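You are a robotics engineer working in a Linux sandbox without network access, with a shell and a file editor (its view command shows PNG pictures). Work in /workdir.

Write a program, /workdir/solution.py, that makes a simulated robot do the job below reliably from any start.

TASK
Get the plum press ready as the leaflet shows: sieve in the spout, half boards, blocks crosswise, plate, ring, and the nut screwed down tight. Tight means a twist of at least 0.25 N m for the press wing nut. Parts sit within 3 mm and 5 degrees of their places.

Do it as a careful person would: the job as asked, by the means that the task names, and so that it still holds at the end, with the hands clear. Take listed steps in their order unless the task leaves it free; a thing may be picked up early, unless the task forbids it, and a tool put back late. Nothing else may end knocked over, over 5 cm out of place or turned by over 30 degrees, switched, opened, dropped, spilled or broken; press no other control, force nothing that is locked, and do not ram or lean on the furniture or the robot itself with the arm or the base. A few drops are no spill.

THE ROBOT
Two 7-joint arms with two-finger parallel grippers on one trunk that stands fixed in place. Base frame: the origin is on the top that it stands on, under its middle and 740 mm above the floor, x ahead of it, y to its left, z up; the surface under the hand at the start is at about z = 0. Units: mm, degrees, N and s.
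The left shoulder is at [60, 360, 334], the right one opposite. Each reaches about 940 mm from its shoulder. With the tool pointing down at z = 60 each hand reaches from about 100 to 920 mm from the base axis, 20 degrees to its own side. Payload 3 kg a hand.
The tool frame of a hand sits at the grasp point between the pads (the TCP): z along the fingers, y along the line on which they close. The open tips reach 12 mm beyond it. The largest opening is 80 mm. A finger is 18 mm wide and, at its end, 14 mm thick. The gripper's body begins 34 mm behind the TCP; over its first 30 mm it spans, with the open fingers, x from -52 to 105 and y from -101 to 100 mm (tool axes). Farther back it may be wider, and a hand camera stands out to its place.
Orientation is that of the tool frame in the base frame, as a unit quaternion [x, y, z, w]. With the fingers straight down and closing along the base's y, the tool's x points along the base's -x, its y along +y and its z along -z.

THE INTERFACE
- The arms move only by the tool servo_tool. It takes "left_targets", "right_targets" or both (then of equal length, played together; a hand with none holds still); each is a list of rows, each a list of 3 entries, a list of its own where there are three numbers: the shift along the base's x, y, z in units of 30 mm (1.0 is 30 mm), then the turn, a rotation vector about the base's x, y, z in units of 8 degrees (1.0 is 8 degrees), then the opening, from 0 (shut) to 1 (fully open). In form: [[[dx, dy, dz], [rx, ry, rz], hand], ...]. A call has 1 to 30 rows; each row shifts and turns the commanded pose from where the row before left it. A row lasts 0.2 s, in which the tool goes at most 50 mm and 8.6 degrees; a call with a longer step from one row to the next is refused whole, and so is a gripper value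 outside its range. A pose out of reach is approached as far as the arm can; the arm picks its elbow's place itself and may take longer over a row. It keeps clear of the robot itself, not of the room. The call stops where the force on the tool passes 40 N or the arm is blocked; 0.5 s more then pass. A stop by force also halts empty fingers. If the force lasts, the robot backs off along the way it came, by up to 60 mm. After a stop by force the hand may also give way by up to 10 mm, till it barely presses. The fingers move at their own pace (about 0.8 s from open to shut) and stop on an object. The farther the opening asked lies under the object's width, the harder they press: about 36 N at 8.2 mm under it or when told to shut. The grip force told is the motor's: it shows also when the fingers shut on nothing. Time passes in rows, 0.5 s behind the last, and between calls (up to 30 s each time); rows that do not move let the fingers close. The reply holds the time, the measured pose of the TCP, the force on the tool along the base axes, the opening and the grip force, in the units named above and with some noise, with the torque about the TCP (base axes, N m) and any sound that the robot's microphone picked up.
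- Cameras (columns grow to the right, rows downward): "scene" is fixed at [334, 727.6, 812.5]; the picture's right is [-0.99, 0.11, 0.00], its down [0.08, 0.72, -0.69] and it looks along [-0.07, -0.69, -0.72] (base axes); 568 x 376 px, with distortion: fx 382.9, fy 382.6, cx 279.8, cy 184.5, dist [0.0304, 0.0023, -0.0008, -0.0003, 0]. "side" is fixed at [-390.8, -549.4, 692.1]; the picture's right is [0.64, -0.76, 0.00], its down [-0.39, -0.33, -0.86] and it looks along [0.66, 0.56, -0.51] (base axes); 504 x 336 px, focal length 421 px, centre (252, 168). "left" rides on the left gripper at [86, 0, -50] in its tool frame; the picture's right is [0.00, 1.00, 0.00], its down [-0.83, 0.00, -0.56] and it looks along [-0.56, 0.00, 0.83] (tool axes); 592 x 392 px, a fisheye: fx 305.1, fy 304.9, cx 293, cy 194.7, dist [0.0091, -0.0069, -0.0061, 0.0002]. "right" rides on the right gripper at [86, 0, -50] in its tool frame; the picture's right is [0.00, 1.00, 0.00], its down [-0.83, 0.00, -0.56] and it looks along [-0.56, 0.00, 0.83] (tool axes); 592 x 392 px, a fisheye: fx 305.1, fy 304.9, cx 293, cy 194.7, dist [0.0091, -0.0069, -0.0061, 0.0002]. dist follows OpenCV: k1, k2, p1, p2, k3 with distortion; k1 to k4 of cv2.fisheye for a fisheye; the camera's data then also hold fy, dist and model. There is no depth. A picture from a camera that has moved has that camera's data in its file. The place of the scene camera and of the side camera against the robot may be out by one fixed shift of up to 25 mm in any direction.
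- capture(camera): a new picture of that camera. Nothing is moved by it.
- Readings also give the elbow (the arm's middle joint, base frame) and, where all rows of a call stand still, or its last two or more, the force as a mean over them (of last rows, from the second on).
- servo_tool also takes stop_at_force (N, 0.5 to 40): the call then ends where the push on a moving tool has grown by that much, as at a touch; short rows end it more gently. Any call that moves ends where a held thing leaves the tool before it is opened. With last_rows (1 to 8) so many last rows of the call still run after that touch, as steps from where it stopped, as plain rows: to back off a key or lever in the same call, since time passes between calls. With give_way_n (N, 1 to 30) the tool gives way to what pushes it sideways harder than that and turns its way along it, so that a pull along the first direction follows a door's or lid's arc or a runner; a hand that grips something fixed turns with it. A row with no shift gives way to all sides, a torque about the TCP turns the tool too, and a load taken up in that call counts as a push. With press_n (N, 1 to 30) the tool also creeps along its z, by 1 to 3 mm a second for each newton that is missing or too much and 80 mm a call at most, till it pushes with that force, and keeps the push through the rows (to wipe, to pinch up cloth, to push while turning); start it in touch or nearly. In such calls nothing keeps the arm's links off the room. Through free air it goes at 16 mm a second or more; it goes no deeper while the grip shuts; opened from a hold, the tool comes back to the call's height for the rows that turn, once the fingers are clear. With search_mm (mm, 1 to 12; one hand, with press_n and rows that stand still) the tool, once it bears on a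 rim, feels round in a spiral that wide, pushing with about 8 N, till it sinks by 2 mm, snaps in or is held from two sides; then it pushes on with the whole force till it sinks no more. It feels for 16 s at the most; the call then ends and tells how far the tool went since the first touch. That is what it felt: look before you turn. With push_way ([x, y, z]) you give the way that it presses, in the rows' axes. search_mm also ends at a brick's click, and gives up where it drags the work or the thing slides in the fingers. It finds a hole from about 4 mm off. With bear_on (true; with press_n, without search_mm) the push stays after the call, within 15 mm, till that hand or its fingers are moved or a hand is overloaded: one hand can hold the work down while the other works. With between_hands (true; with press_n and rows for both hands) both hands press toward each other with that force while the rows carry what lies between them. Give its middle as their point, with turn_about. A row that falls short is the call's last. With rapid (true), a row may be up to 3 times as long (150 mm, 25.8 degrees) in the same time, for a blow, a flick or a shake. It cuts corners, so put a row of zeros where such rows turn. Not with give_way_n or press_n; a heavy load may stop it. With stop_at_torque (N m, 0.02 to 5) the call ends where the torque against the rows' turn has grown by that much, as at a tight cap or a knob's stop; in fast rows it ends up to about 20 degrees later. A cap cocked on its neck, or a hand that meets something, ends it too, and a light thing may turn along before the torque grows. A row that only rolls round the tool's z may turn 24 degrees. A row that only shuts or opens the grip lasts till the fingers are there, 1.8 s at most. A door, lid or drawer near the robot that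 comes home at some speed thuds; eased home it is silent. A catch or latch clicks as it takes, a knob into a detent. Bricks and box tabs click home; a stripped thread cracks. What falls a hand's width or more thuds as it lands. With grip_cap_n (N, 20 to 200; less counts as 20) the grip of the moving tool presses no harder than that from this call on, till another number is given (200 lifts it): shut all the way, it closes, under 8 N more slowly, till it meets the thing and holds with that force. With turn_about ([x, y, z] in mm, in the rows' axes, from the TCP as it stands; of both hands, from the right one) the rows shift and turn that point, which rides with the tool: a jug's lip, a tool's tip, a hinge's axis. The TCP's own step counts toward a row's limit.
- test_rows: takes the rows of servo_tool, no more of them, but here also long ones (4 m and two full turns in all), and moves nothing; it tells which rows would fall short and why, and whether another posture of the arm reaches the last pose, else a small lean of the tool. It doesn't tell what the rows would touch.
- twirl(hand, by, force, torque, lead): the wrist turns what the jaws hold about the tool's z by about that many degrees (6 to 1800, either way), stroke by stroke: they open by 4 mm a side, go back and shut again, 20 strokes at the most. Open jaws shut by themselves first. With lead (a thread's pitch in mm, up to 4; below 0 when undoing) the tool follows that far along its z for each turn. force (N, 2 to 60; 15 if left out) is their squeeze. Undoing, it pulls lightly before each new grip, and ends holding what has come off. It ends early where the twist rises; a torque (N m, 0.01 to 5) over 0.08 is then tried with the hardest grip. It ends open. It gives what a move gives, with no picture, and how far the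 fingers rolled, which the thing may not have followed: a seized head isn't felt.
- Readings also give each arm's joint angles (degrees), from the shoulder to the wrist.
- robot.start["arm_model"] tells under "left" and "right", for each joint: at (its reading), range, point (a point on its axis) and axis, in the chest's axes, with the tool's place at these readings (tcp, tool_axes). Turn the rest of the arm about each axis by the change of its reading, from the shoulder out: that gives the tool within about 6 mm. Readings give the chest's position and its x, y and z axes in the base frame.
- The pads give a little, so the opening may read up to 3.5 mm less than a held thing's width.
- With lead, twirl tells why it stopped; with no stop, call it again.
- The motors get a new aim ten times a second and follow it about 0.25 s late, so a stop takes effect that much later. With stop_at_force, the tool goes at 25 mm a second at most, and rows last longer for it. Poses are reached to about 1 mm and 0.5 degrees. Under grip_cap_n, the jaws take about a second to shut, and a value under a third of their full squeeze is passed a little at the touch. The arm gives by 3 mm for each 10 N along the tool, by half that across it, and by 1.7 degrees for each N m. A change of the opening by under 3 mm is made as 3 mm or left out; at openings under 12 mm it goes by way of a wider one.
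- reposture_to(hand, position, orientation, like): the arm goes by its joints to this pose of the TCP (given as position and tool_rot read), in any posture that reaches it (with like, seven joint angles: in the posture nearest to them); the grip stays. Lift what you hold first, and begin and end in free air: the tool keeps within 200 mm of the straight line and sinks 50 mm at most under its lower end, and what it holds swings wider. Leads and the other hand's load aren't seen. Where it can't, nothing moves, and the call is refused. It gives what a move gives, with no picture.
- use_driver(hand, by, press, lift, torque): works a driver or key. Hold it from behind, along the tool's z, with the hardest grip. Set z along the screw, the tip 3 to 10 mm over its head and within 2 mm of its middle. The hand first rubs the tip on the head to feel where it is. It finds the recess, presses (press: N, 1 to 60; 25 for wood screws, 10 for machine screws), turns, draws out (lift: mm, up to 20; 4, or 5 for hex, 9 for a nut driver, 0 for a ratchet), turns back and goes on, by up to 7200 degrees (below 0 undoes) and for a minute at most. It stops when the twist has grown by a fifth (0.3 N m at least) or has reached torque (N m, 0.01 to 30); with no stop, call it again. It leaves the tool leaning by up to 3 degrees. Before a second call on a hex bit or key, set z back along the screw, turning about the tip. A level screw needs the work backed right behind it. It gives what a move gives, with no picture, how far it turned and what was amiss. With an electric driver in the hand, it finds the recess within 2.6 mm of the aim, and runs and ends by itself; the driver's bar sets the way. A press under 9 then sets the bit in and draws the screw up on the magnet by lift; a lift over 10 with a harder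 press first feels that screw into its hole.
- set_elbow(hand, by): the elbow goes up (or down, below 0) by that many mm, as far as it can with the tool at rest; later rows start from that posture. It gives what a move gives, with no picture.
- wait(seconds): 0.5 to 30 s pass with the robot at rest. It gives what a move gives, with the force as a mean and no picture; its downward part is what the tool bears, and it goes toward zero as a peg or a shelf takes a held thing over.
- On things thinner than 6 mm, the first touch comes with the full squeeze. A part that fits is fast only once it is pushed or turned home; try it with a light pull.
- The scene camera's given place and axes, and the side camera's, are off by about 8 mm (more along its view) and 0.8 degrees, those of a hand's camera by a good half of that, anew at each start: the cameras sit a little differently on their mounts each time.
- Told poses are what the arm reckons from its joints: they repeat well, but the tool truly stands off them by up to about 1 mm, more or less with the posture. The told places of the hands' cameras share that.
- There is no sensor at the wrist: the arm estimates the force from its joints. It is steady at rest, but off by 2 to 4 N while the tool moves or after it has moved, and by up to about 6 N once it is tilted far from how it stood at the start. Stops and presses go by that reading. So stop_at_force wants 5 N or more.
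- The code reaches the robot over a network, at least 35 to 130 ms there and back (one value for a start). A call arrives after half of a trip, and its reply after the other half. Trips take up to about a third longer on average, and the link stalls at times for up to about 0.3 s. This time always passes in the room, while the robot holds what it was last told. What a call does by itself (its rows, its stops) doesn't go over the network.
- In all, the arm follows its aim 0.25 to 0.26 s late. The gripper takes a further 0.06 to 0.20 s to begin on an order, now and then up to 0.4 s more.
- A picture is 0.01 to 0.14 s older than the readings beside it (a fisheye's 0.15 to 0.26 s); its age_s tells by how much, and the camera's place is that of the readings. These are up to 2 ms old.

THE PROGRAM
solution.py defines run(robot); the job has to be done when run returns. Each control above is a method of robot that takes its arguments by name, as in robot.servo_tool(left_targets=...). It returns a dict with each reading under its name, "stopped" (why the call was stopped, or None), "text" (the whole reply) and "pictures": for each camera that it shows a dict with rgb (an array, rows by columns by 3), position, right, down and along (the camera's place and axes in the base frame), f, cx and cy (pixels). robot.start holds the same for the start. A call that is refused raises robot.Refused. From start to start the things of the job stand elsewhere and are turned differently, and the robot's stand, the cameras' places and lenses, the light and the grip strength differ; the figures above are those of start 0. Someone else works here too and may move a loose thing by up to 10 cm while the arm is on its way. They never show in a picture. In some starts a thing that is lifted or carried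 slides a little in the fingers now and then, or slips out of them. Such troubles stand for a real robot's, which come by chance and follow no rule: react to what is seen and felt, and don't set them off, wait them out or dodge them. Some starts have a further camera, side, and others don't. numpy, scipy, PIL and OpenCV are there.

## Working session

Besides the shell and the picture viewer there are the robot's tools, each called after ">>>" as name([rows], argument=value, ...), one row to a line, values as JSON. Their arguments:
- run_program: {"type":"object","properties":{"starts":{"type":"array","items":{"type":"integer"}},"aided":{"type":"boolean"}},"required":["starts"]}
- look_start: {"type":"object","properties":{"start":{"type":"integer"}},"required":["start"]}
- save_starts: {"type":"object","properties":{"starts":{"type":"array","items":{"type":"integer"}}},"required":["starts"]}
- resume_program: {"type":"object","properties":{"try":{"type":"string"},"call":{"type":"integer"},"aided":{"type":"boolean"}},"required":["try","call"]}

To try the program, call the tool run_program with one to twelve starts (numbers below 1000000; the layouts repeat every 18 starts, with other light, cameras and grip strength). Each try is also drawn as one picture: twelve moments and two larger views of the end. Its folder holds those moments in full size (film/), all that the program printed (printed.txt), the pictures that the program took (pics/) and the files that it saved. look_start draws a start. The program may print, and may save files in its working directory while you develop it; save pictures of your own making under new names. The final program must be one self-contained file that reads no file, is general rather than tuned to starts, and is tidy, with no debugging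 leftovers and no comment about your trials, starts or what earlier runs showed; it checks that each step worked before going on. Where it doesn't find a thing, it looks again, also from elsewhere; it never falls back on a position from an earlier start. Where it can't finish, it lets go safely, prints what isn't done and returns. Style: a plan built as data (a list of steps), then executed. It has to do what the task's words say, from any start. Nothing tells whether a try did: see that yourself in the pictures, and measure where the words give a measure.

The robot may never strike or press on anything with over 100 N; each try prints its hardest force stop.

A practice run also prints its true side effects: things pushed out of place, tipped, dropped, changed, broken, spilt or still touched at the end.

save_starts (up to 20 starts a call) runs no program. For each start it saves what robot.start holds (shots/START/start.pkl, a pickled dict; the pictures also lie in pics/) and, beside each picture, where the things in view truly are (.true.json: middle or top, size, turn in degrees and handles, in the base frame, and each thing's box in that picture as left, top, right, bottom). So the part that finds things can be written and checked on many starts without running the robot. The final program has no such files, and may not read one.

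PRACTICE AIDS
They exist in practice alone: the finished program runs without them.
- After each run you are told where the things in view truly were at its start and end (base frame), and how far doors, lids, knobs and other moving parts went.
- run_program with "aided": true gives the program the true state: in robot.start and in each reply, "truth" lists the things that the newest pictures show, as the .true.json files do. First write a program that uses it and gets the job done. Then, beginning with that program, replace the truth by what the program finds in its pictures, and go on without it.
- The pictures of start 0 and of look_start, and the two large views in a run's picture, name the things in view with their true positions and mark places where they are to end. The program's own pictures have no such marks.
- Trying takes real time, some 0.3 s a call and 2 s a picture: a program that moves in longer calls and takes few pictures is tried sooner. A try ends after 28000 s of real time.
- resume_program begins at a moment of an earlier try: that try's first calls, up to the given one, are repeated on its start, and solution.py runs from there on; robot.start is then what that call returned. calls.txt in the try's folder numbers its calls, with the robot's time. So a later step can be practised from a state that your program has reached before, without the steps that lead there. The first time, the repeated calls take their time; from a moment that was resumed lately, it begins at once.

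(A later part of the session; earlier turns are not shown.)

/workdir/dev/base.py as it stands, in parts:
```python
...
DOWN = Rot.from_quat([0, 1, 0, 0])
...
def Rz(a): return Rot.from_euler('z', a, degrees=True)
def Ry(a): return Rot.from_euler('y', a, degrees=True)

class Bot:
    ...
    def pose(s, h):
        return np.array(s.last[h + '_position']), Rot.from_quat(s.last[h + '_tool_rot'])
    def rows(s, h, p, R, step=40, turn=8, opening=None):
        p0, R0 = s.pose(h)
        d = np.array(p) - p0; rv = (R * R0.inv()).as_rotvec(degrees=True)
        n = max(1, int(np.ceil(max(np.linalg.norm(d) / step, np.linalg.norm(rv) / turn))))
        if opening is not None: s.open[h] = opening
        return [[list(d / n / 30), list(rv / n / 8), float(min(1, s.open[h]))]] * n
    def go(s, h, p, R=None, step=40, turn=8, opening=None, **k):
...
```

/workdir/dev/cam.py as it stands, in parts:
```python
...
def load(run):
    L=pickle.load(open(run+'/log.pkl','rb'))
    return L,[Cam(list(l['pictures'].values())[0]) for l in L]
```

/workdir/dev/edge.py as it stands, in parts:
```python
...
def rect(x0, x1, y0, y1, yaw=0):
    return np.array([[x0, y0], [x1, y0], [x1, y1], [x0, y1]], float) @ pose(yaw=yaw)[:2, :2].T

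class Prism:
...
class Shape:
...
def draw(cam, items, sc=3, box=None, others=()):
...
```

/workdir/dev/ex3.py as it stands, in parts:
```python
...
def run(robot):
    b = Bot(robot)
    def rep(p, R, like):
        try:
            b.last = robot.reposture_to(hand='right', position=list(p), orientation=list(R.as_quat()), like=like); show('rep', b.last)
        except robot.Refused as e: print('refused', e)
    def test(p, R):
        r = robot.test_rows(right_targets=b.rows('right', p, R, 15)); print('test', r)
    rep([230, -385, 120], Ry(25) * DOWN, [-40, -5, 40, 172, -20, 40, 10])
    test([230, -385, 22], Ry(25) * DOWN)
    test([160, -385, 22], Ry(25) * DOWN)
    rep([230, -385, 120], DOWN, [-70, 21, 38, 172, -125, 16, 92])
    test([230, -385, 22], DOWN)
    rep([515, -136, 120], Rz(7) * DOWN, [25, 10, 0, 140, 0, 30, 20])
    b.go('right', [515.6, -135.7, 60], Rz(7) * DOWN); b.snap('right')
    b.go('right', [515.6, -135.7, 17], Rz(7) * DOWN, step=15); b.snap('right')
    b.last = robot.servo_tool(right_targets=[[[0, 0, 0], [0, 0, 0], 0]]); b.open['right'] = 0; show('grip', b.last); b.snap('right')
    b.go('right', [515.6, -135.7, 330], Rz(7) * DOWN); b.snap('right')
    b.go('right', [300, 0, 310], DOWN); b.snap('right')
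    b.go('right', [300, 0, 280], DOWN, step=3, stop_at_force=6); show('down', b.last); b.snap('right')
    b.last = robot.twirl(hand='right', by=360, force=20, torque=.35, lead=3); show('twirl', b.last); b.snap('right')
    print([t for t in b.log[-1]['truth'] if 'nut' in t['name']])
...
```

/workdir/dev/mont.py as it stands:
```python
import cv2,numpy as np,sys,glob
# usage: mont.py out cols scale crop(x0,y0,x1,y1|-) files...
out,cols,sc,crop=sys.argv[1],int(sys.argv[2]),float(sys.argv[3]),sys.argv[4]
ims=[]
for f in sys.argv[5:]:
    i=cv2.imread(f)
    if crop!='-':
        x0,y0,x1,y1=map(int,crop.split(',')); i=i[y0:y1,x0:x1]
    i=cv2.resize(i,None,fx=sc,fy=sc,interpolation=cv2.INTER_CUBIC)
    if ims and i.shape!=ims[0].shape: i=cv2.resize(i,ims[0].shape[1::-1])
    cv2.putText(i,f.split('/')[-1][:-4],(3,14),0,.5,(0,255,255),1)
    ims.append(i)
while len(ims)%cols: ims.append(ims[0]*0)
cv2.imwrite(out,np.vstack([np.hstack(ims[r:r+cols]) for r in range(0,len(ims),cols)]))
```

>>> run_program(starts=[0], aided=true)

```text
start 0: the program crashed; ended at 0 s after 2 calls; force stops 0; side effects: none; picture: runs/006_start0/film.png
truly, at the start (base frame, mm): half board middle [169.0, -170.0, 14.0], turned -71.0 degrees; half board middle [388.0, -116.0, 14.0], turned -73.0 degrees; notched block middle [140.0, 132.0, 11.0], turned 33.0 degrees; notched block middle [231.0, 238.0, 11.0], turned 0.0 degrees; notched block middle [224.0, 303.0, 11.0], turned 9.0 degrees; notched block middle [288.0, 172.0, 11.0], turned -15.0 degrees; notched block middle [354.0, 246.0, 11.0], turned 3.0 degrees; notched block middle [347.0, 301.0, 11.0], turned 3.0 degrees; pressure plate middle [230.0, -385.0, 11.0], turned -112.0 degrees; thrust ring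 middle [248.0, -282.0, 5.0], turned -82.0 degrees; juice sieve middle [291.0, -204.0, 15.0], turned -81.0 degrees; press wing nut middle [515.0, -136.0, 12.0], turned -83.0 degrees; press leaflet middle [569.0, 227.0, 133.0], turned -104.0 degrees
truly, at the end (base frame, mm): half board middle [169.0, -170.0, 14.0], turned -71.0 degrees; half board middle [388.0, -116.0, 14.0], turned -73.0 degrees; notched block middle [140.0, 132.0, 11.0], turned 33.0 degrees; notched block middle [231.0, 238.0, 11.0], turned 0.0 degrees; notched block middle [224.0, 303.0, 11.0], turned 9.0 degrees; notched block middle [288.0, 172.0, 11.0], turned -15.0 degrees; notched block middle [354.0, 246.0, 11.0], turned 3.0 degrees; notched block middle [347.0, 301.0, 11.0], turned 3.0 degrees; pressure plate middle [230.0, -385.0, 11.0], turned -112.0 degrees; thrust ring middle [248.0, -282.0, 5.0], turned -82.0 degrees; juice sieve middle [291.0, -204.0, 15.0], turned -81.0 degrees; press wing nut middle [515.0, -136.0, 12.0], turned -83.0 degrees; press leaflet middle [569.0, 227.0, 133.0], turned -104.0 degrees
refused it found no way there; nothing moved
Traceback (most recent call last):
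  File "solution.py", line 53, in run
    test([230, -385, 22], Ry(25) * DOWN)
    ~~~~^^^^^^^^^^^^^^^^^^^^^^^^^^^^^^^^
  File "solution.py", line 51, in test
    r = robot.test_rows(right_targets=b.rows('right', p, R, 15)); print('test', r)
Refused: the rows must be a list of 1 to 30 entries
```

```bash
cd /workdir; python3 - <<'EOF'
s=open('dev/ex3.py').read()
a=s.index("    rep([230, -385, 120], Ry(25)"); b=s.index("    rep([515, -136, 120]")
s=s[:a]+"""    for p, R in (([230, -385, 22], Ry(25) * DOWN), ([230, -385, 22], DOWN), ([205, -360, 22], Ry(30) * DOWN), ([205, -360, 22], Rz(60) * Ry(30) * DOWN),([205, -360, 22], Rz(90) * DOWN), ([205, -360, 120], Ry(30) * DOWN)):
        test(p, R)
    rep([230, -385, 120], Ry(25) * DOWN, None)
    rep([300, -385, 120], Ry(25) * DOWN, [0, -5, 0, 172, 0, 40, 0])
    rep([300, -385, 120], Ry(25) * DOWN, [-60, -5, 60, 172, 0, 40, 0])
    rep([300, -385, 320], Ry(25) * DOWN, [60, -5, -60, 172, 0, 40, 0])
"""+s[b:]
s=s.replace("b.rows('right', p, R, 15)); print('test', r)","b.rows('right', p, R, 30)); print('test', p, r)").replace("orientation=list(R.as_quat()), like=like)","orientation=list(R.as_quat()), **({'like': like} if like else {}))").replace('lead=3','lead=4')
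open('dev/ex3.py','w').write(s)
EOF
cat dev/base.py dev/ex3.py > solution.py
```

```text
(no output)
```

>>> run_program(starts=[0], aided=true)

```text
start 0: the program ran to its end; ended at 112 s after 36 calls; force stops 0; side effects: press sieve is still touched; picture: runs/007_start0/film.png
truly, at the start (base frame, mm): half board middle [169.0, -170.0, 14.0], turned -71.0 degrees; half board middle [388.0, -116.0, 14.0], turned -73.0 degrees; notched block middle [140.0, 132.0, 11.0], turned 33.0 degrees; notched block middle [231.0, 238.0, 11.0], turned 0.0 degrees; notched block middle [224.0, 303.0, 11.0], turned 9.0 degrees; notched block middle [288.0, 172.0, 11.0], turned -15.0 degrees; notched block middle [354.0, 246.0, 11.0], turned 3.0 degrees; notched block middle [347.0, 301.0, 11.0], turned 3.0 degrees; pressure plate middle [230.0, -385.0, 11.0], turned -112.0 degrees; thrust ring middle [248.0, -282.0, 5.0], turned -82.0 degrees; juice sieve middle [291.0, -204.0, 15.0], turned -81.0 degrees; press wing nut middle [515.0, -136.0, 12.0], turned -83.0 degrees; press leaflet middle [569.0, 227.0, 133.0], turned -104.0 degrees
truly, at the end (base frame, mm): half board middle [169.0, -170.0, 14.0], turned -71.0 degrees; half board middle [388.0, -116.0, 14.0], turned -73.0 degrees; notched block middle [140.0, 132.0, 11.0], turned 33.0 degrees; notched block middle [231.0, 238.0, 11.0], turned 0.0 degrees; notched block middle [224.0, 303.0, 11.0], turned 9.0 degrees; notched block middle [288.0, 172.0, 11.0], turned -15.0 degrees; notched block middle [354.0, 246.0, 11.0], turned 3.0 degrees; notched block middle [347.0, 301.0, 11.0], turned 3.0 degrees; pressure plate middle [230.0, -385.0, 11.0], turned -112.0 degrees;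 thrust ring middle [248.0, -282.0, 5.0], turned -82.0 degrees; juice sieve middle [329.0, -220.0, 283.0], turned -61.0 degrees; press wing nut middle [300.0, 0.0, 281.0], turned -91.0 degrees; press leaflet middle [569.0, 227.0, 133.0], turned -104.0 degrees; enamel beaker middle [183.0, 0.0, 26.0], turned -90.0 degrees
the commanded pose now lies on the row's line, as far along as the tool got | ['stopped', 'text', 't', 'stopped in row 8 (right hand)', 'truth', 'pictures']
twirl | t: 48.8; right_position: [300.1, 0.1, 289.7]; right_tool_rot: [0.001, 1.0, 0.004, 0.001]; right_wrist_force: [-0.5, 0.4, 1.2]; right_mean force: [-0.49, 0.43, 1.18]; right_torque: [-0.08, 0.06, 0.02]; right_width: 73.0; right_grasp_force: 0.0; right_joint angles: [32.7, -18.5, 23.1, 143.7, 9.1, 53.3, 49.3]; fingers rolled: 360.0; strokes: 3 | ['stopped', 'text', 't', 'fingers rolled', 'strokes', 'truth', 'pictures']
[{'name': 'press wing nut', 'centre': [300.0, 0.0, 285.0], 'size': [58.0, 58.0, 24.0], 'yaw': -90.0, 'tilt': 0, 'foot_top_z': [273.0, 297.0]}]
twirl | t: 99.4; right_position: [300.0, -0.1, 285.3]; right_tool_rot: [0.006, 1.0, 0.008, 0.004]; right_wrist_force: [1.0, 1.0, 0.4]; right_mean force: [1.08, 1.66, 0.47]; right_torque: [-0.11, 0.19, 0.15]; right_width: 73.0; right_grasp_force: 0.1; right_joint angles: [21.6, -20.4, 34.0, 144.3, 14.3, 52.5, 46.0]; fingers rolled: 720.0; strokes: 5 | ['stopped', 'text', 't', 'fingers rolled', 'strokes', 'truth', 'pictures']
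[{'name': 'press wing nut', 'centre': [300.0, 0.0, 281.0], 'size': [58.0, 58.0, 24.0], 'yaw': -91.0, 'tilt': 0, 'foot_top_z': [269.0, 293.0]}]
go right [ 3.000e+02 -1.000e-01  3.553e+02] err [-0.1 -0.6 -0.2] [ 0.11 -0.11 -0.12] None F [0.1, 2.3, -2.3] w 80.0 q [22.1, -25.5, 31.0, 137.9, 14.5, 64.0, 45.1] []
go right [ 330 -220  340] err [-0.5  0.3  0. ] [ 0.11  0.23 -0.11] None F [-0.2, 1.5, -0.8] w 80.0 q [16.6, -46.7, 9.6, 157.7, 7.7, 69.1, 20.5] []
go right [ 291.3 -203.6  100. ] err [ 0.6 -0.9  0.1] [-0.34  0.06 -0.15] None F [0.4, 0.5, 1.3] w 80.0 q [-15.5, -18.8, 66.2, 173.8, 51.1, 22.0, 20.6] []
go right [ 291.3 -203.6   31. ] err [0.1 0.8 0.5] [-0.04 -0.23  0.08] None F [0.9, 0.6, -0.3] w 80.0 q [-98.2, -16.1, 152.4, 164.5, 81.9, 7.3, -6.7] []
grip | t: 108.5; right_position: [291.3, -203.2, 31.3]; right_tool_rot: [0.173, 0.985, -0.001, 0.001]; right_wrist_force: [0.4, 0.3, 0.5]; right_mean force: [0.43, 0.36, 0.42]; right_torque: [0.04, 0.19, 0.2]; right_width: 43.0; right_grasp_force: 35.6; right_joint angles: [-98.0, -16.2, 152.1, 164.6, 81.2, 7.4, -6.2]; right joints allow a turn about the tool's z of: [120.0, -200.0] | ['stopped', 'text', 't', 'truth', 'pictures']
go right [ 330 -220  300] err [-0.9  0.  -0.1] [0.23 0.46 0.  ] None F [-1.5, -0.3, -1.2] w 43.0 q [-20.9, -60.0, 44.3, 159.7, 38.9, 75.8, -6.4] []
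```

```bash
cd /workdir; cut -c1-900 runs/007_start0/printed.txt | grep -v '^go' | sed 's/right_//g'
```

```text
test [230, -385, 22] {'stopped': None, 'text': 'every row is in reach', 'every row is in reach': '', 'truth': [{'name': 'half board', 'centre': [169.0, -170.0, 14.0], 'size': [121.0, 57.0, 28.0], 'yaw': -71.0, 'tilt': 0, 'foot_top_z': [0.0, 28.0]}, {'name': 'half board', 'centre': [388.0, -116.0, 14.0], 'size': [121.0, 57.0, 28.0], 'yaw': -73.0, 'tilt': 0, 'foot_top_z': [0.0, 28.0]}, {'name': 'notched block', 'centre': [140.0, 132.0, 11.0], 'size': [104.0, 24.0, 22.0], 'yaw': 33.0, 'tilt': 0, 'foot_top_z': [0.0, 22.0]}, {'name': 'notched block', 'centre': [231.0, 238.0, 11.0], 'size': [104.0, 24.0, 22.0], 'yaw': 0.0, 'tilt': 0, 'foot_top_z': [0.0, 22.0]}, {'name': 'notched block', 'centre': [224.0, 303.0, 11.0], 'size': [104.0, 24.0, 22.0], 'yaw': 9.0, 'tilt': 0, 'foot_top_z': [0.0, 22.0]}, {'name': 'notched block', 'centre': [288.0, 172.0, 11.0], 'size': [104.0, 24.0, 22.0], 'yaw': -15.
test [230, -385, 22] {'stopped': None, 'text': "right hand would fall short: row 14, 15, 16, 17, 18 (row 14: the arm would meet the robot's body; short by 17.0 mm and 0.0 degrees; no clear posture reaches the last pose from here; it does with the tool turned by [0.0, 30.0, 0.0] degrees about the base axes)", 'right hand would fall short': "row 14, 15, 16, 17, 18 (row 14: the arm would meet the robot's body; short by 17.0 mm and 0.0 degrees; no clear posture reaches the last pose from here; it does with the tool turned by [0.0, 30.0, 0.0] degrees about the base axes)", 'truth': [{'name': 'half board', 'centre': [169.0, -170.0, 14.0], 'size': [121.0, 57.0, 28.0], 'yaw': -71.0, 'tilt': 0, 'foot_top_z': [0.0, 28.0]}, {'name': 'half board', 'centre': [388.0, -116.0, 14.0], 'size':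 [121.0, 57.0, 28.0], 'yaw': -73.0, 'tilt': 0, 'foot_top_z': [0.0, 28.0]}, {'name': 'notched block', 'centre': [14
test [205, -360, 22] {'stopped': None, 'text': "right hand would fall short: row 19 (row 19: the arm would meet the robot's body; short by 28.0 mm and 2.0 degrees; no clear posture reaches the last pose from here; it does with the tool turned by [-9.0, 11.0, 5.0] degrees about the base axes)", 'right hand would fall short': "row 19 (row 19: the arm would meet the robot's body; short by 28.0 mm and 2.0 degrees; no clear posture reaches the last pose from here; it does with the tool turned by [-9.0, 11.0, 5.0] degrees about the base axes)", 'truth': [{'name': 'half board', 'centre': [169.0, -170.0, 14.0], 'size': [121.0, 57.0, 28.0], 'yaw': -71.0, 'tilt': 0, 'foot_top_z': [0.0, 28.0]}, {'name': 'half board', 'centre': [388.0, -116.0, 14.0], 'size': [121.0, 57.0, 28.0], 'yaw': -73.0, 'tilt': 0, 'foot_top_z': [0.0, 28.0]}, {'name': 'notched block', 'centre': [140.0, 132.0, 11.0], 'size': [10
test [205, -360, 22] {'stopped': None, 'text': "right hand would fall short: row 18, 19 (row 18: the arm would meet the robot's body; short by 17.0 mm and 2.0 degrees; no clear posture reaches the last pose from here)", 'right hand would fall short': "row 18, 19 (row 18: the arm would meet the robot's body; short by 17.0 mm and 2.0 degrees; no clear posture reaches the last pose from here)", 'truth': [{'name': 'half board', 'centre': [169.0, -170.0, 14.0], 'size': [121.0, 57.0, 28.0], 'yaw': -71.0, 'tilt': 0, 'foot_top_z': [0.0, 28.0]}, {'name': 'half board', 'centre': [388.0, -116.0, 14.0], 'size': [121.0, 57.0, 28.0], 'yaw': -73.0, 'tilt': 0, 'foot_top_z': [0.0, 28.0]}, {'name': 'notched block', 'centre': [140.0, 132.0, 11.0], 'size': [104.0, 24.0, 22.0], 'yaw': 33.0, 'tilt':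 0, 'foot_top_z': [0.0, 22.0]}, {'name': 'notched block', 'centre': [231.0, 238.0, 11.0], 'size': [104.0, 24.0, 
test [205, -360, 22] {'stopped': None, 'text': "right hand would fall short: row 14, 15, 16, 17, 18, 19 (row 14: the arm would meet the robot's body; short by 24.0 mm and 4.0 degrees; no clear posture reaches the last pose from here)", 'right hand would fall short': "row 14, 15, 16, 17, 18, 19 (row 14: the arm would meet the robot's body; short by 24.0 mm and 4.0 degrees; no clear posture reaches the last pose from here)", 'truth': [{'name': 'half board', 'centre': [169.0, -170.0, 14.0], 'size': [121.0, 57.0, 28.0], 'yaw': -71.0, 'tilt': 0, 'foot_top_z': [0.0, 28.0]}, {'name': 'half board', 'centre': [388.0, -116.0, 14.0], 'size': [121.0, 57.0, 28.0], 'yaw': -73.0, 'tilt': 0, 'foot_top_z': [0.0, 28.0]}, {'name': 'notched block', 'centre': [140.0, 132.0, 11.0], 'size': [104.0, 24.0, 22.0], 'yaw': 33.0, 'tilt': 0, 'foot_top_z': [0.0, 22.0]}, {'name': 'notched block', 'centre': [231.0, 238.
test [205, -360, 120] {'stopped': None, 'text': "right hand would fall short: row 17 (row 17: the arm would meet the robot's body; short by 27.0 mm and 2.0 degrees; no clear posture reaches the last pose from here; it does with the tool turned by [-9.0, 11.0, 5.0] degrees about the base axes)", 'right hand would fall short': "row 17 (row 17: the arm would meet the robot's body; short by 27.0 mm and 2.0 degrees; no clear posture reaches the last pose from here; it does with the tool turned by [-9.0, 11.0, 5.0] degrees about the base axes)", 'truth': [{'name': 'half board', 'centre': [169.0, -170.0, 14.0], 'size': [121.0, 57.0, 28.0], 'yaw': -71.0, 'tilt': 0, 'foot_top_z': [0.0, 28.0]}, {'name': 'half board', 'centre': [388.0, -116.0, 14.0], 'size': [121.0, 57.0, 28.0], 'yaw': -73.0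, 'tilt': 0, 'foot_top_z': [0.0, 28.0]}, {'name': 'notched block', 'centre': [140.0, 132.0, 11.0], 'size': [1
refused it found no way there; nothing moved
rep | t: 3.1; position: [299.9, -385.4, 120.2]; tool_rot: [-0.002, 0.977, 0.0, -0.215]; wrist_force: [-0.3, 0.8, 0.0]; torque: [-0.08, 0.3, 0.15]; width: 80.0; grasp_force: 0.0; joint angles: [-6.1, -12.3, 1.4, 167.8, -2.5, 49.2, -3.0] | ['stopped', 'text', 't', 'truth', 'pictures']
rep | t: 5.3; position: [300.0, -385.0, 120.2]; tool_rot: [-0.002, 0.976, 0.002, -0.217]; wrist_force: [0.8, 0.5, 0.9]; torque: [0.11, 0.34, 0.29]; width: 80.0; grasp_force: 0.1; joint angles: [-53.2, -18.9, 54.5, 167.0, 17.8, 51.5, -18.4] | ['stopped', 'text', 't', 'truth', 'pictures']
rep | t: 8.0; position: [300.2, -384.8, 320.4]; tool_rot: [-0.002, 0.976, -0.001, -0.216]; wrist_force: [1.0, 2.3, -1.0]; torque: [-0.03, 0.28, 0.25]; width: 80.0; grasp_force: 0.1; joint angles: [9.2, -39.8, -12.0, 153.7, -7.2, 90.7, 2.9] | ['stopped', 'text', 't', 'truth', 'pictures']
rep | t: 10.3; position: [514.7, -136.1, 119.2]; tool_rot: [-0.06, 0.998, 0.0, -0.002]; wrist_force: [-0.5, -0.8, 0.6]; torque: [0.07, 0.04, 0.15]; width: 80.0; grasp_force: 0.0; joint angles: [27.4, 14.3, -1.2, 136.1, 0.8, 29.8, 18.7] | ['stopped', 'text', 't', 'truth', 'pictures']
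grip | t: 14.5; position: [515.7, -136.2, 16.8]; tool_rot: [-0.065, 0.998, -0.001, 0.001]; wrist_force: [0.6, 1.5, 0.5]; mean force: [0.67, 1.42, 0.5]; torque: [-0.2, 0.16, 0.16]; width: 57.8; grasp_force: 35.8; joint angles: [27.0, 29.9, -0.7, 133.2, 0.8, 16.8, 18.3]; right joints allow a turn about the tool's z of: [140.0, -270.0] | ['stopped', 'text', 't', 'truth', 'pictures']
down | t: 21.4; position: [300.5, 0.2, 291.8]; tool_rot: [0.001, 1.0, 0.0, 0.001]; wrist_force: [0.6, 0.1, -2.4]; torque: [0.03, 0.1, 0.29]; width: 57.8; grasp_force: 36.2; joint angles: [39.2, -17.7, 16.6, 143.3, 6.1, 53.8, 51.6]; right joints allow a turn about the tool's z of: [70.0, -270.0]; stopped in row 8 (right hand): the force on the tool changed by as much as was asked; the commanded pose now lies on the row's line, as far along as the tool got | ['stopped', 'text', 't', 'stopped in row 8 (right hand)', 'truth', 'pictures']
twirl | t: 48.8; position: [300.1, 0.1, 289.7]; tool_rot: [0.001, 1.0, 0.004, 0.001]; wrist_force: [-0.5, 0.4, 1.2]; mean force: [-0.49, 0.43, 1.18]; torque: [-0.08, 0.06, 0.02]; width: 73.0; grasp_force: 0.0; joint angles: [32.7, -18.5, 23.1, 143.7, 9.1, 53.3, 49.3]; fingers rolled: 360.0; strokes: 3 | ['stopped', 'text', 't', 'fingers rolled', 'strokes', 'truth', 'pictures']
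[{'name': 'press wing nut', 'centre': [300.0, 0.0, 285.0], 'size': [58.0, 58.0, 24.0], 'yaw': -90.0, 'tilt': 0, 'foot_top_z': [273.0, 297.0]}]
twirl | t: 99.4; position: [300.0, -0.1, 285.3]; tool_rot: [0.006, 1.0, 0.008, 0.004]; wrist_force: [1.0, 1.0, 0.4]; mean force: [1.08, 1.66, 0.47]; torque: [-0.11, 0.19, 0.15]; width: 73.0; grasp_force: 0.1; joint angles: [21.6, -20.4, 34.0, 144.3, 14.3, 52.5, 46.0]; fingers rolled: 720.0; strokes: 5 | ['stopped', 'text', 't', 'fingers rolled', 'strokes', 'truth', 'pictures']
[{'name': 'press wing nut', 'centre': [300.0, 0.0, 281.0], 'size': [58.0, 58.0, 24.0], 'yaw': -91.0, 'tilt': 0, 'foot_top_z': [269.0, 293.0]}]
grip | t: 108.5; position: [291.3, -203.2, 31.3]; tool_rot: [0.173, 0.985, -0.001, 0.001]; wrist_force: [0.4, 0.3, 0.5]; mean force: [0.43, 0.36, 0.42]; torque: [0.04, 0.19, 0.2]; width: 43.0; grasp_force: 35.6; joint angles: [-98.0, -16.2, 152.1, 164.6, 81.2, 7.4, -6.2]; right joints allow a turn about the tool's z of: [120.0, -200.0] | ['stopped', 'text', 't', 'truth', 'pictures']
```

```bash
cd /workdir
cat > dev/ex4.py <<'EOF'
import re
def run(robot):
    b = Bot(robot); out = []
    hand = 'right' if robot.start['left_position'][1] < 300 else 'left'
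    sg = -1 if hand == 'right' else 1
    t0 = time.time()
    for az in ((0, 40, 85) if hand == 'right' else (-50, 35)):
        d = Rz(az).apply([1, 0, 0]); o = np.array([60, 360 * sg, 0])
        b.go(hand, o + d * 380 + [0, 0, 400], Rz(az) * DOWN)
        for tilt in (0, 15, 25, 35, 45):
            for yaw in (0, 20, -20, 40, -40, 60, -60, 90, -90) + ((-180 * sg,) if tilt == 0 else ()):
                R = Rz(az + yaw * .999) * Ry(tilt) * DOWN
                p0, R0 = b.pose(hand)
                rows = [[list((o + d * 330 + [0, 0, 20] - p0) / 30), list((R * R0.inv()).as_rotvec(degrees=True) / 8), 1]] + [[list(-d * 8 / 30), [0, 0, 0], 1]] * 29
                t = robot.test_rows(**{hand + '_targets': rows})['text']
                out.append((hand, az, tilt, yaw, t))
    pickle.dump(out, open('reach.pkl', 'wb')); print(time.time() - t0, t0)
EOF
cat dev/base.py dev/ex4.py | sed "s/^        print('go'.*/        pass/" > solution.py; P=runs/007_start0/pics; F=($(ls $P/*.png | grep -v /000_));  python3 dev/mont.py tmp/m1.png 4 1.1 90,100,500,392 ${F[@]}
```

```text
(no output)
```

>>> run_program(starts=[0,1])

```text
start 0: the program ran to its end; ended at 21 s after 141 calls; force stops 0; side effects: none; picture: runs/008_start0/film.png
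truly, at the start (base frame, mm): half board middle [169.0, -170.0, 14.0], turned -71.0 degrees; half board middle [388.0, -116.0, 14.0], turned -73.0 degrees; notched block middle [140.0, 132.0, 11.0], turned 33.0 degrees; notched block middle [231.0, 238.0, 11.0], turned 0.0 degrees; notched block middle [224.0, 303.0, 11.0], turned 9.0 degrees; notched block middle [288.0, 172.0, 11.0], turned -15.0 degrees; notched block middle [354.0, 246.0, 11.0], turned 3.0 degrees; notched block middle [347.0, 301.0, 11.0], turned 3.0 degrees; pressure plate middle [230.0, -385.0, 11.0], turned -112.0 degrees; thrust ring middle [248.0, -282.0, 5.0], turned -82.0 degrees; juice sieve middle [291.0, -204.0, 15.0], turned -81.0 degrees; press wing nut middle [515.0, -136.0, 12.0], turned -83.0 degrees; press leaflet middle [569.0, 227.0, 133.0], turned -104.0 degrees
truly, at the end (base frame, mm): half board middle [169.0, -170.0, 14.0], turned -71.0 degrees; half board middle [388.0, -116.0, 14.0], turned -73.0 degrees; notched block middle [140.0, 132.0, 11.0], turned 33.0 degrees; notched block middle [231.0, 238.0, 11.0], turned 0.0 degrees; notched block middle [224.0, 303.0, 11.0], turned 9.0 degrees; notched block middle [288.0, 172.0, 11.0], turned -15.0 degrees; notched block middle [354.0, 246.0, 11.0], turned 3.0 degrees; notched block middle [347.0, 301.0, 11.0], turned 3.0 degrees; pressure plate middle [230.0, -385.0, 11.0], turned -112.0 degrees; thrust ring middle [248.0, -282.0, 5.0], turned -82.0 degrees; juice sieve middle [291.0, -204.0, 15.0], turned -81.0 degrees; press wing nut middle [515.0, -136.0, 12.0], turned -83.0 degrees; press leaflet middle [569.0, 227.0, 133.0], turned -104.0 degrees; enamel beaker middle [183.0, 0.0, 26.0], turned -90.0 degrees
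182.60334753990173 1798297205.1157427

start 1: the program ran to its end; ended at 18 s after 94 calls; force stops 0; side effects: none; picture: runs/008_start1/film.png
truly, at the start (base frame, mm): half board middle [170.0, 10.0, 14.0], turned -79.0 degrees; half board middle [373.0, -56.0, 14.0], turned -99.0 degrees; notched block middle [169.0, 235.0, 11.0], turned 12.0 degrees; notched block middle [278.0, 324.0, 11.0], turned 33.0 degrees; notched block middle [182.0, 456.0, 11.0], turned -1.0 degrees; notched block middle [411.0, 310.0, 11.0], turned -42.0 degrees; notched block middle [403.0, 391.0, 11.0], turned 7.0 degrees; notched block middle [382.0, 478.0, 11.0], turned 0.0 degrees; pressure plate middle [174.0, -208.0, 11.0], turned -59.0 degrees; thrust ring middle [429.0, -202.0, 5.0], turned -99.0 degrees; juice sieve middle [585.0, -20.0, 15.0], turned -70.0 degrees; press wing nut middle [459.0, 45.0, 12.0], turned -94.0 degrees; press leaflet middle [590.0, 341.0, 133.0], turned -90.0 degrees
truly, at the end (base frame, mm): half board middle [170.0, 10.0, 14.0], turned -79.0 degrees; half board middle [373.0, -56.0, 14.0], turned -99.0 degrees; notched block middle [169.0, 235.0, 11.0], turned 12.0 degrees; notched block middle [278.0, 324.0, 11.0], turned 33.0 degrees; notched block middle [182.0, 456.0, 11.0], turned -1.0 degrees; notched block middle [411.0, 310.0, 11.0], turned -42.0 degrees; notched block middle [403.0, 391.0, 11.0], turned 7.0 degrees; notched block middle [382.0, 478.0, 11.0], turned 0.0 degrees; pressure plate middle [174.0, -208.0, 11.0], turned -59.0 degrees; thrust ring middle [429.0, -202.0, 5.0], turned -99.0 degrees; juice sieve middle [585.0, -20.0, 15.0], turned -70.0 degrees; press wing nut middle [459.0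, 45.0, 12.0], turned -94.0 degrees; press leaflet middle [590.0, 341.0, 133.0], turned -90.0 degrees
116.3496642112732 1798297203.609224
```

View /workdir/tmp/m1.png

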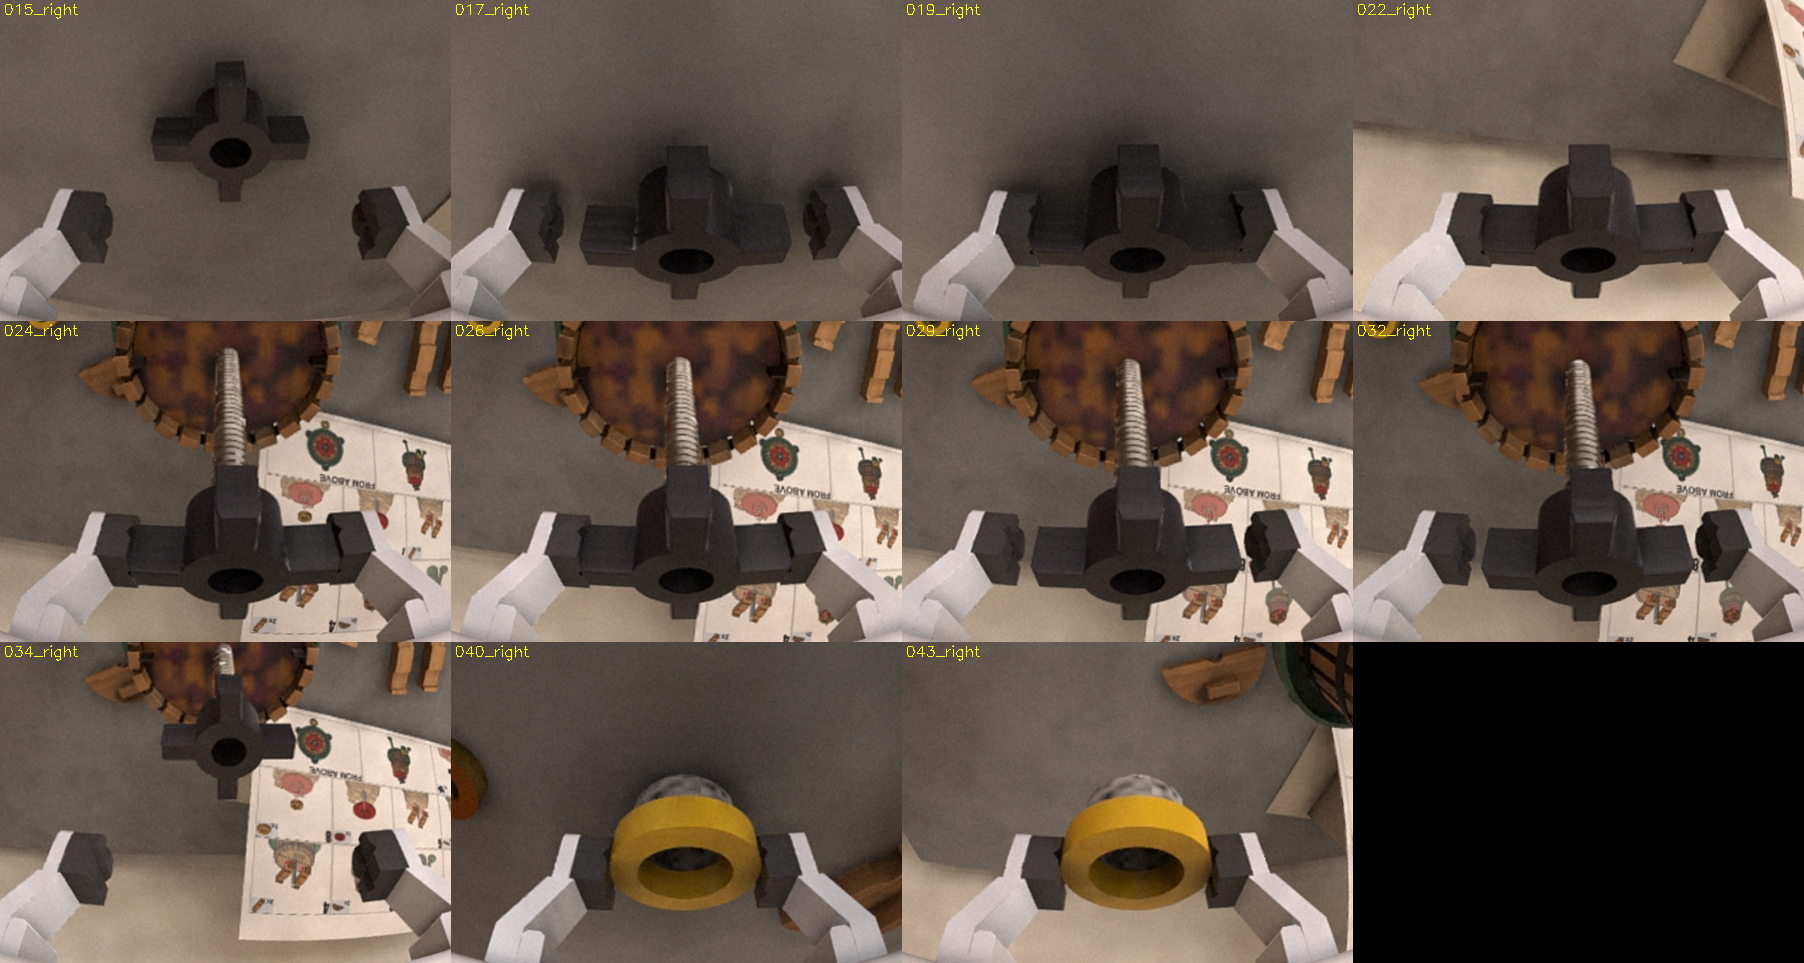

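```bash
cd /workdir; python3 - <<'EOF'
import pickle,re,collections
D=pickle.load(open('runs/008_start0/reach.pkl','rb'))+pickle.load(open('runs/008_start1/reach.pkl','rb'))
T=collections.defaultdict(dict); why=collections.Counter()
for h,az,tilt,yaw,t in D:
    m=re.search(r'\(row (\d+): ([^;]*);',t)
    if m: why[m.group(2)]+=1
    T[h,az,tilt][yaw]=(f"{330-8*(int(m.group(1))-2)}{'b' if 'body' in m.group(2) else 'j' if 'joint' in m.group(2) else '?'}" if m else '98')
print(why)
ys=[-180,-90,-60,-40,-20,0,20,40,60,90,180]
print(' '*18,*[f'{y:5d}' for y in ys])
for k,v in T.items(): print(f'{str(k):18s}',*[f'{v.get(y,""):>5s}' for y in ys])
EOF
```

```text
Counter({"the arm would meet the robot's body": 197, 'joint 4 at its end (1 is at the shoulder)': 26, 'joint 4, 6 at its end (1 is at the shoulder)': 7})
                    -180   -90   -60   -40   -20     0    20    40    60    90   180
('right', 0, 0)           202b  186b  178b  210b  210j  210j  170b  194b  210j  154b
('right', 0, 15)          202b  186j  178j  186b  194b  186b  178j  186j  202b      
('right', 0, 25)          202b  178j  162b  170b  186j  178b  154j  178j  202b      
('right', 0, 35)          202b  154j  146b  154b  154b  154b  146b  162b  202b      
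('right', 0, 45)          202b  146b  138b  138b  138b  138b  130b  162b  202b      
('right', 40, 0)          210b  194b  178b  210b  218b  210b  170b  194b  210b  154b
('right', 40, 15)         210b  186b  186j  194b  194b  186b  178j  186b  210b      
('right', 40, 25)         202b  178j  162b  178b  186b  178b  162b  178j  202b      
('right', 40, 35)         202b  162b  154b  154b  154b  154b  146b  162b  202b      
('right', 40, 45)         202b  154b  138b  138b  138b  138b  138b  154b  202b      
('right', 85, 0)          338b  322b  338b  338b  338b  338b  178b  194b  210b  338b
('right', 85, 15)         338b  186b  338b  338b  338b  338b  194b  338b  338b      
('right', 85, 25)         210b  338b  338b  338b  338b  338b  338b  338b  338b      
('right', 85, 35)         202b  338b  338b  338b  338b  338b  338b  338b  338b      
('right', 85, 45)         202b  338b  338b  338b  338b  338b  338b  338b  338b      
('left', -50, 0)    162b  210b  194b  178b  210b  218b  210b  178b  194b  202b      
('left', -50, 15)         210b  186b  178j  202b  194b  194b  178j  186j  202b      
('left', -50, 25)         202b  178b  162b  178b  178b  186b  162b  178j  202b      
('left', -50, 35)         210b  170b  146b  154b  154b  154b  154b  162j  202b      
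('left', -50, 45)         210b  162b  138b  138b  138b  138b  138b  154b  202b      
('left', 35, 0)     154b  210j  194b  162b  210j  210j  210j  178b  186b  202b      
('left', 35, 15)          202b  186j  178j  186b  186b  186b  178j  186j  202b      
('left', 35, 25)          202b  186j  154j  170b  170b  170b  154j  178j  202b      
('left', 35, 35)          202b  170b  146b  154b  154b  154b  146b  154b  194b      
('left', 35, 45)          202b  162b  130b  138b  130b  138b  130b  146b  194b      
```

```bash
cd /workdir
cat > dev/v3.py <<'EOF'
from dims2 import *
D,X,cal,pv=pickle.load(open('tmp/dims.pkl','rb'))
def gam(im): return (255*(im/255.)**.7).astype(np.uint8)
def finger(w,s):
    return Prism([[(w/2,12),(w/2+14,12),(w/2+14,-6),(w/2+26,-24),(w/2+26,-34),(w/2+12,-34),(w/2+12,-24),(w/2,-6)][::-1]],-9,9,pose(yaw=90+s,roll=90))
def hand(w):
    return Shape([finger(w,0),finger(w,180),Prism([rect(-20,20,-101,100)],-100,-34),Prism([rect(-52,-27,-18,18)],-84,-48),
      Prism([rect(-12.5,12.5,-12.5,12.5)],-25,0,pose((86,0,-50),tilt=-34.2)),Prism([arc(44)],-160,-108)],4)
ims=[]
for i in (0,2,1,7):
    c=C5[i].set(cal['left']); l=L5[i]; T=np.eye(4); T[:3,:3]=Rot.from_quat(l['right_tool_rot']).as_matrix(); T[:3,3]=l['right_position']
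    ims.append(gam(draw(c,[(hand(l['right_width']),T)],3.2,(900,640))))
cv2.imwrite('tmp/m0.png',np.vstack([np.hstack(ims[r:r+2]) for r in (0,2)]))
a=[c.set(cal[h]) for h,c in V]
s=1.6; px=lambda x,y,k:np.array([(x-947*(k%2))/s,(y-627*(k//2))/s])
pole=Shape([Prism([arc(47)],0,50),Prism([rect(-80,45,-30,30)],85,105),Prism([arc(18)],0,500,pose((0,0,100),tilt=-8))],5)
leaf=Shape([Prism([[(0,0),(193,0),(134,265)]],-210,210,pose(roll=90))],8)
LT=pose((569,227,0),-14)@pose((-96.5,0,0))
ims=[gam(draw(a[i],[(pole,np.eye(4)),(leaf,LT)],1.5)) for i in (0,7,12,27)]
cv2.imwrite('tmp/m1.png',np.vstack([np.hstack(ims[r:r+2]) for r in (0,2)]))
EOF
python3 dev/v3.py
```

```text
(no output)
```

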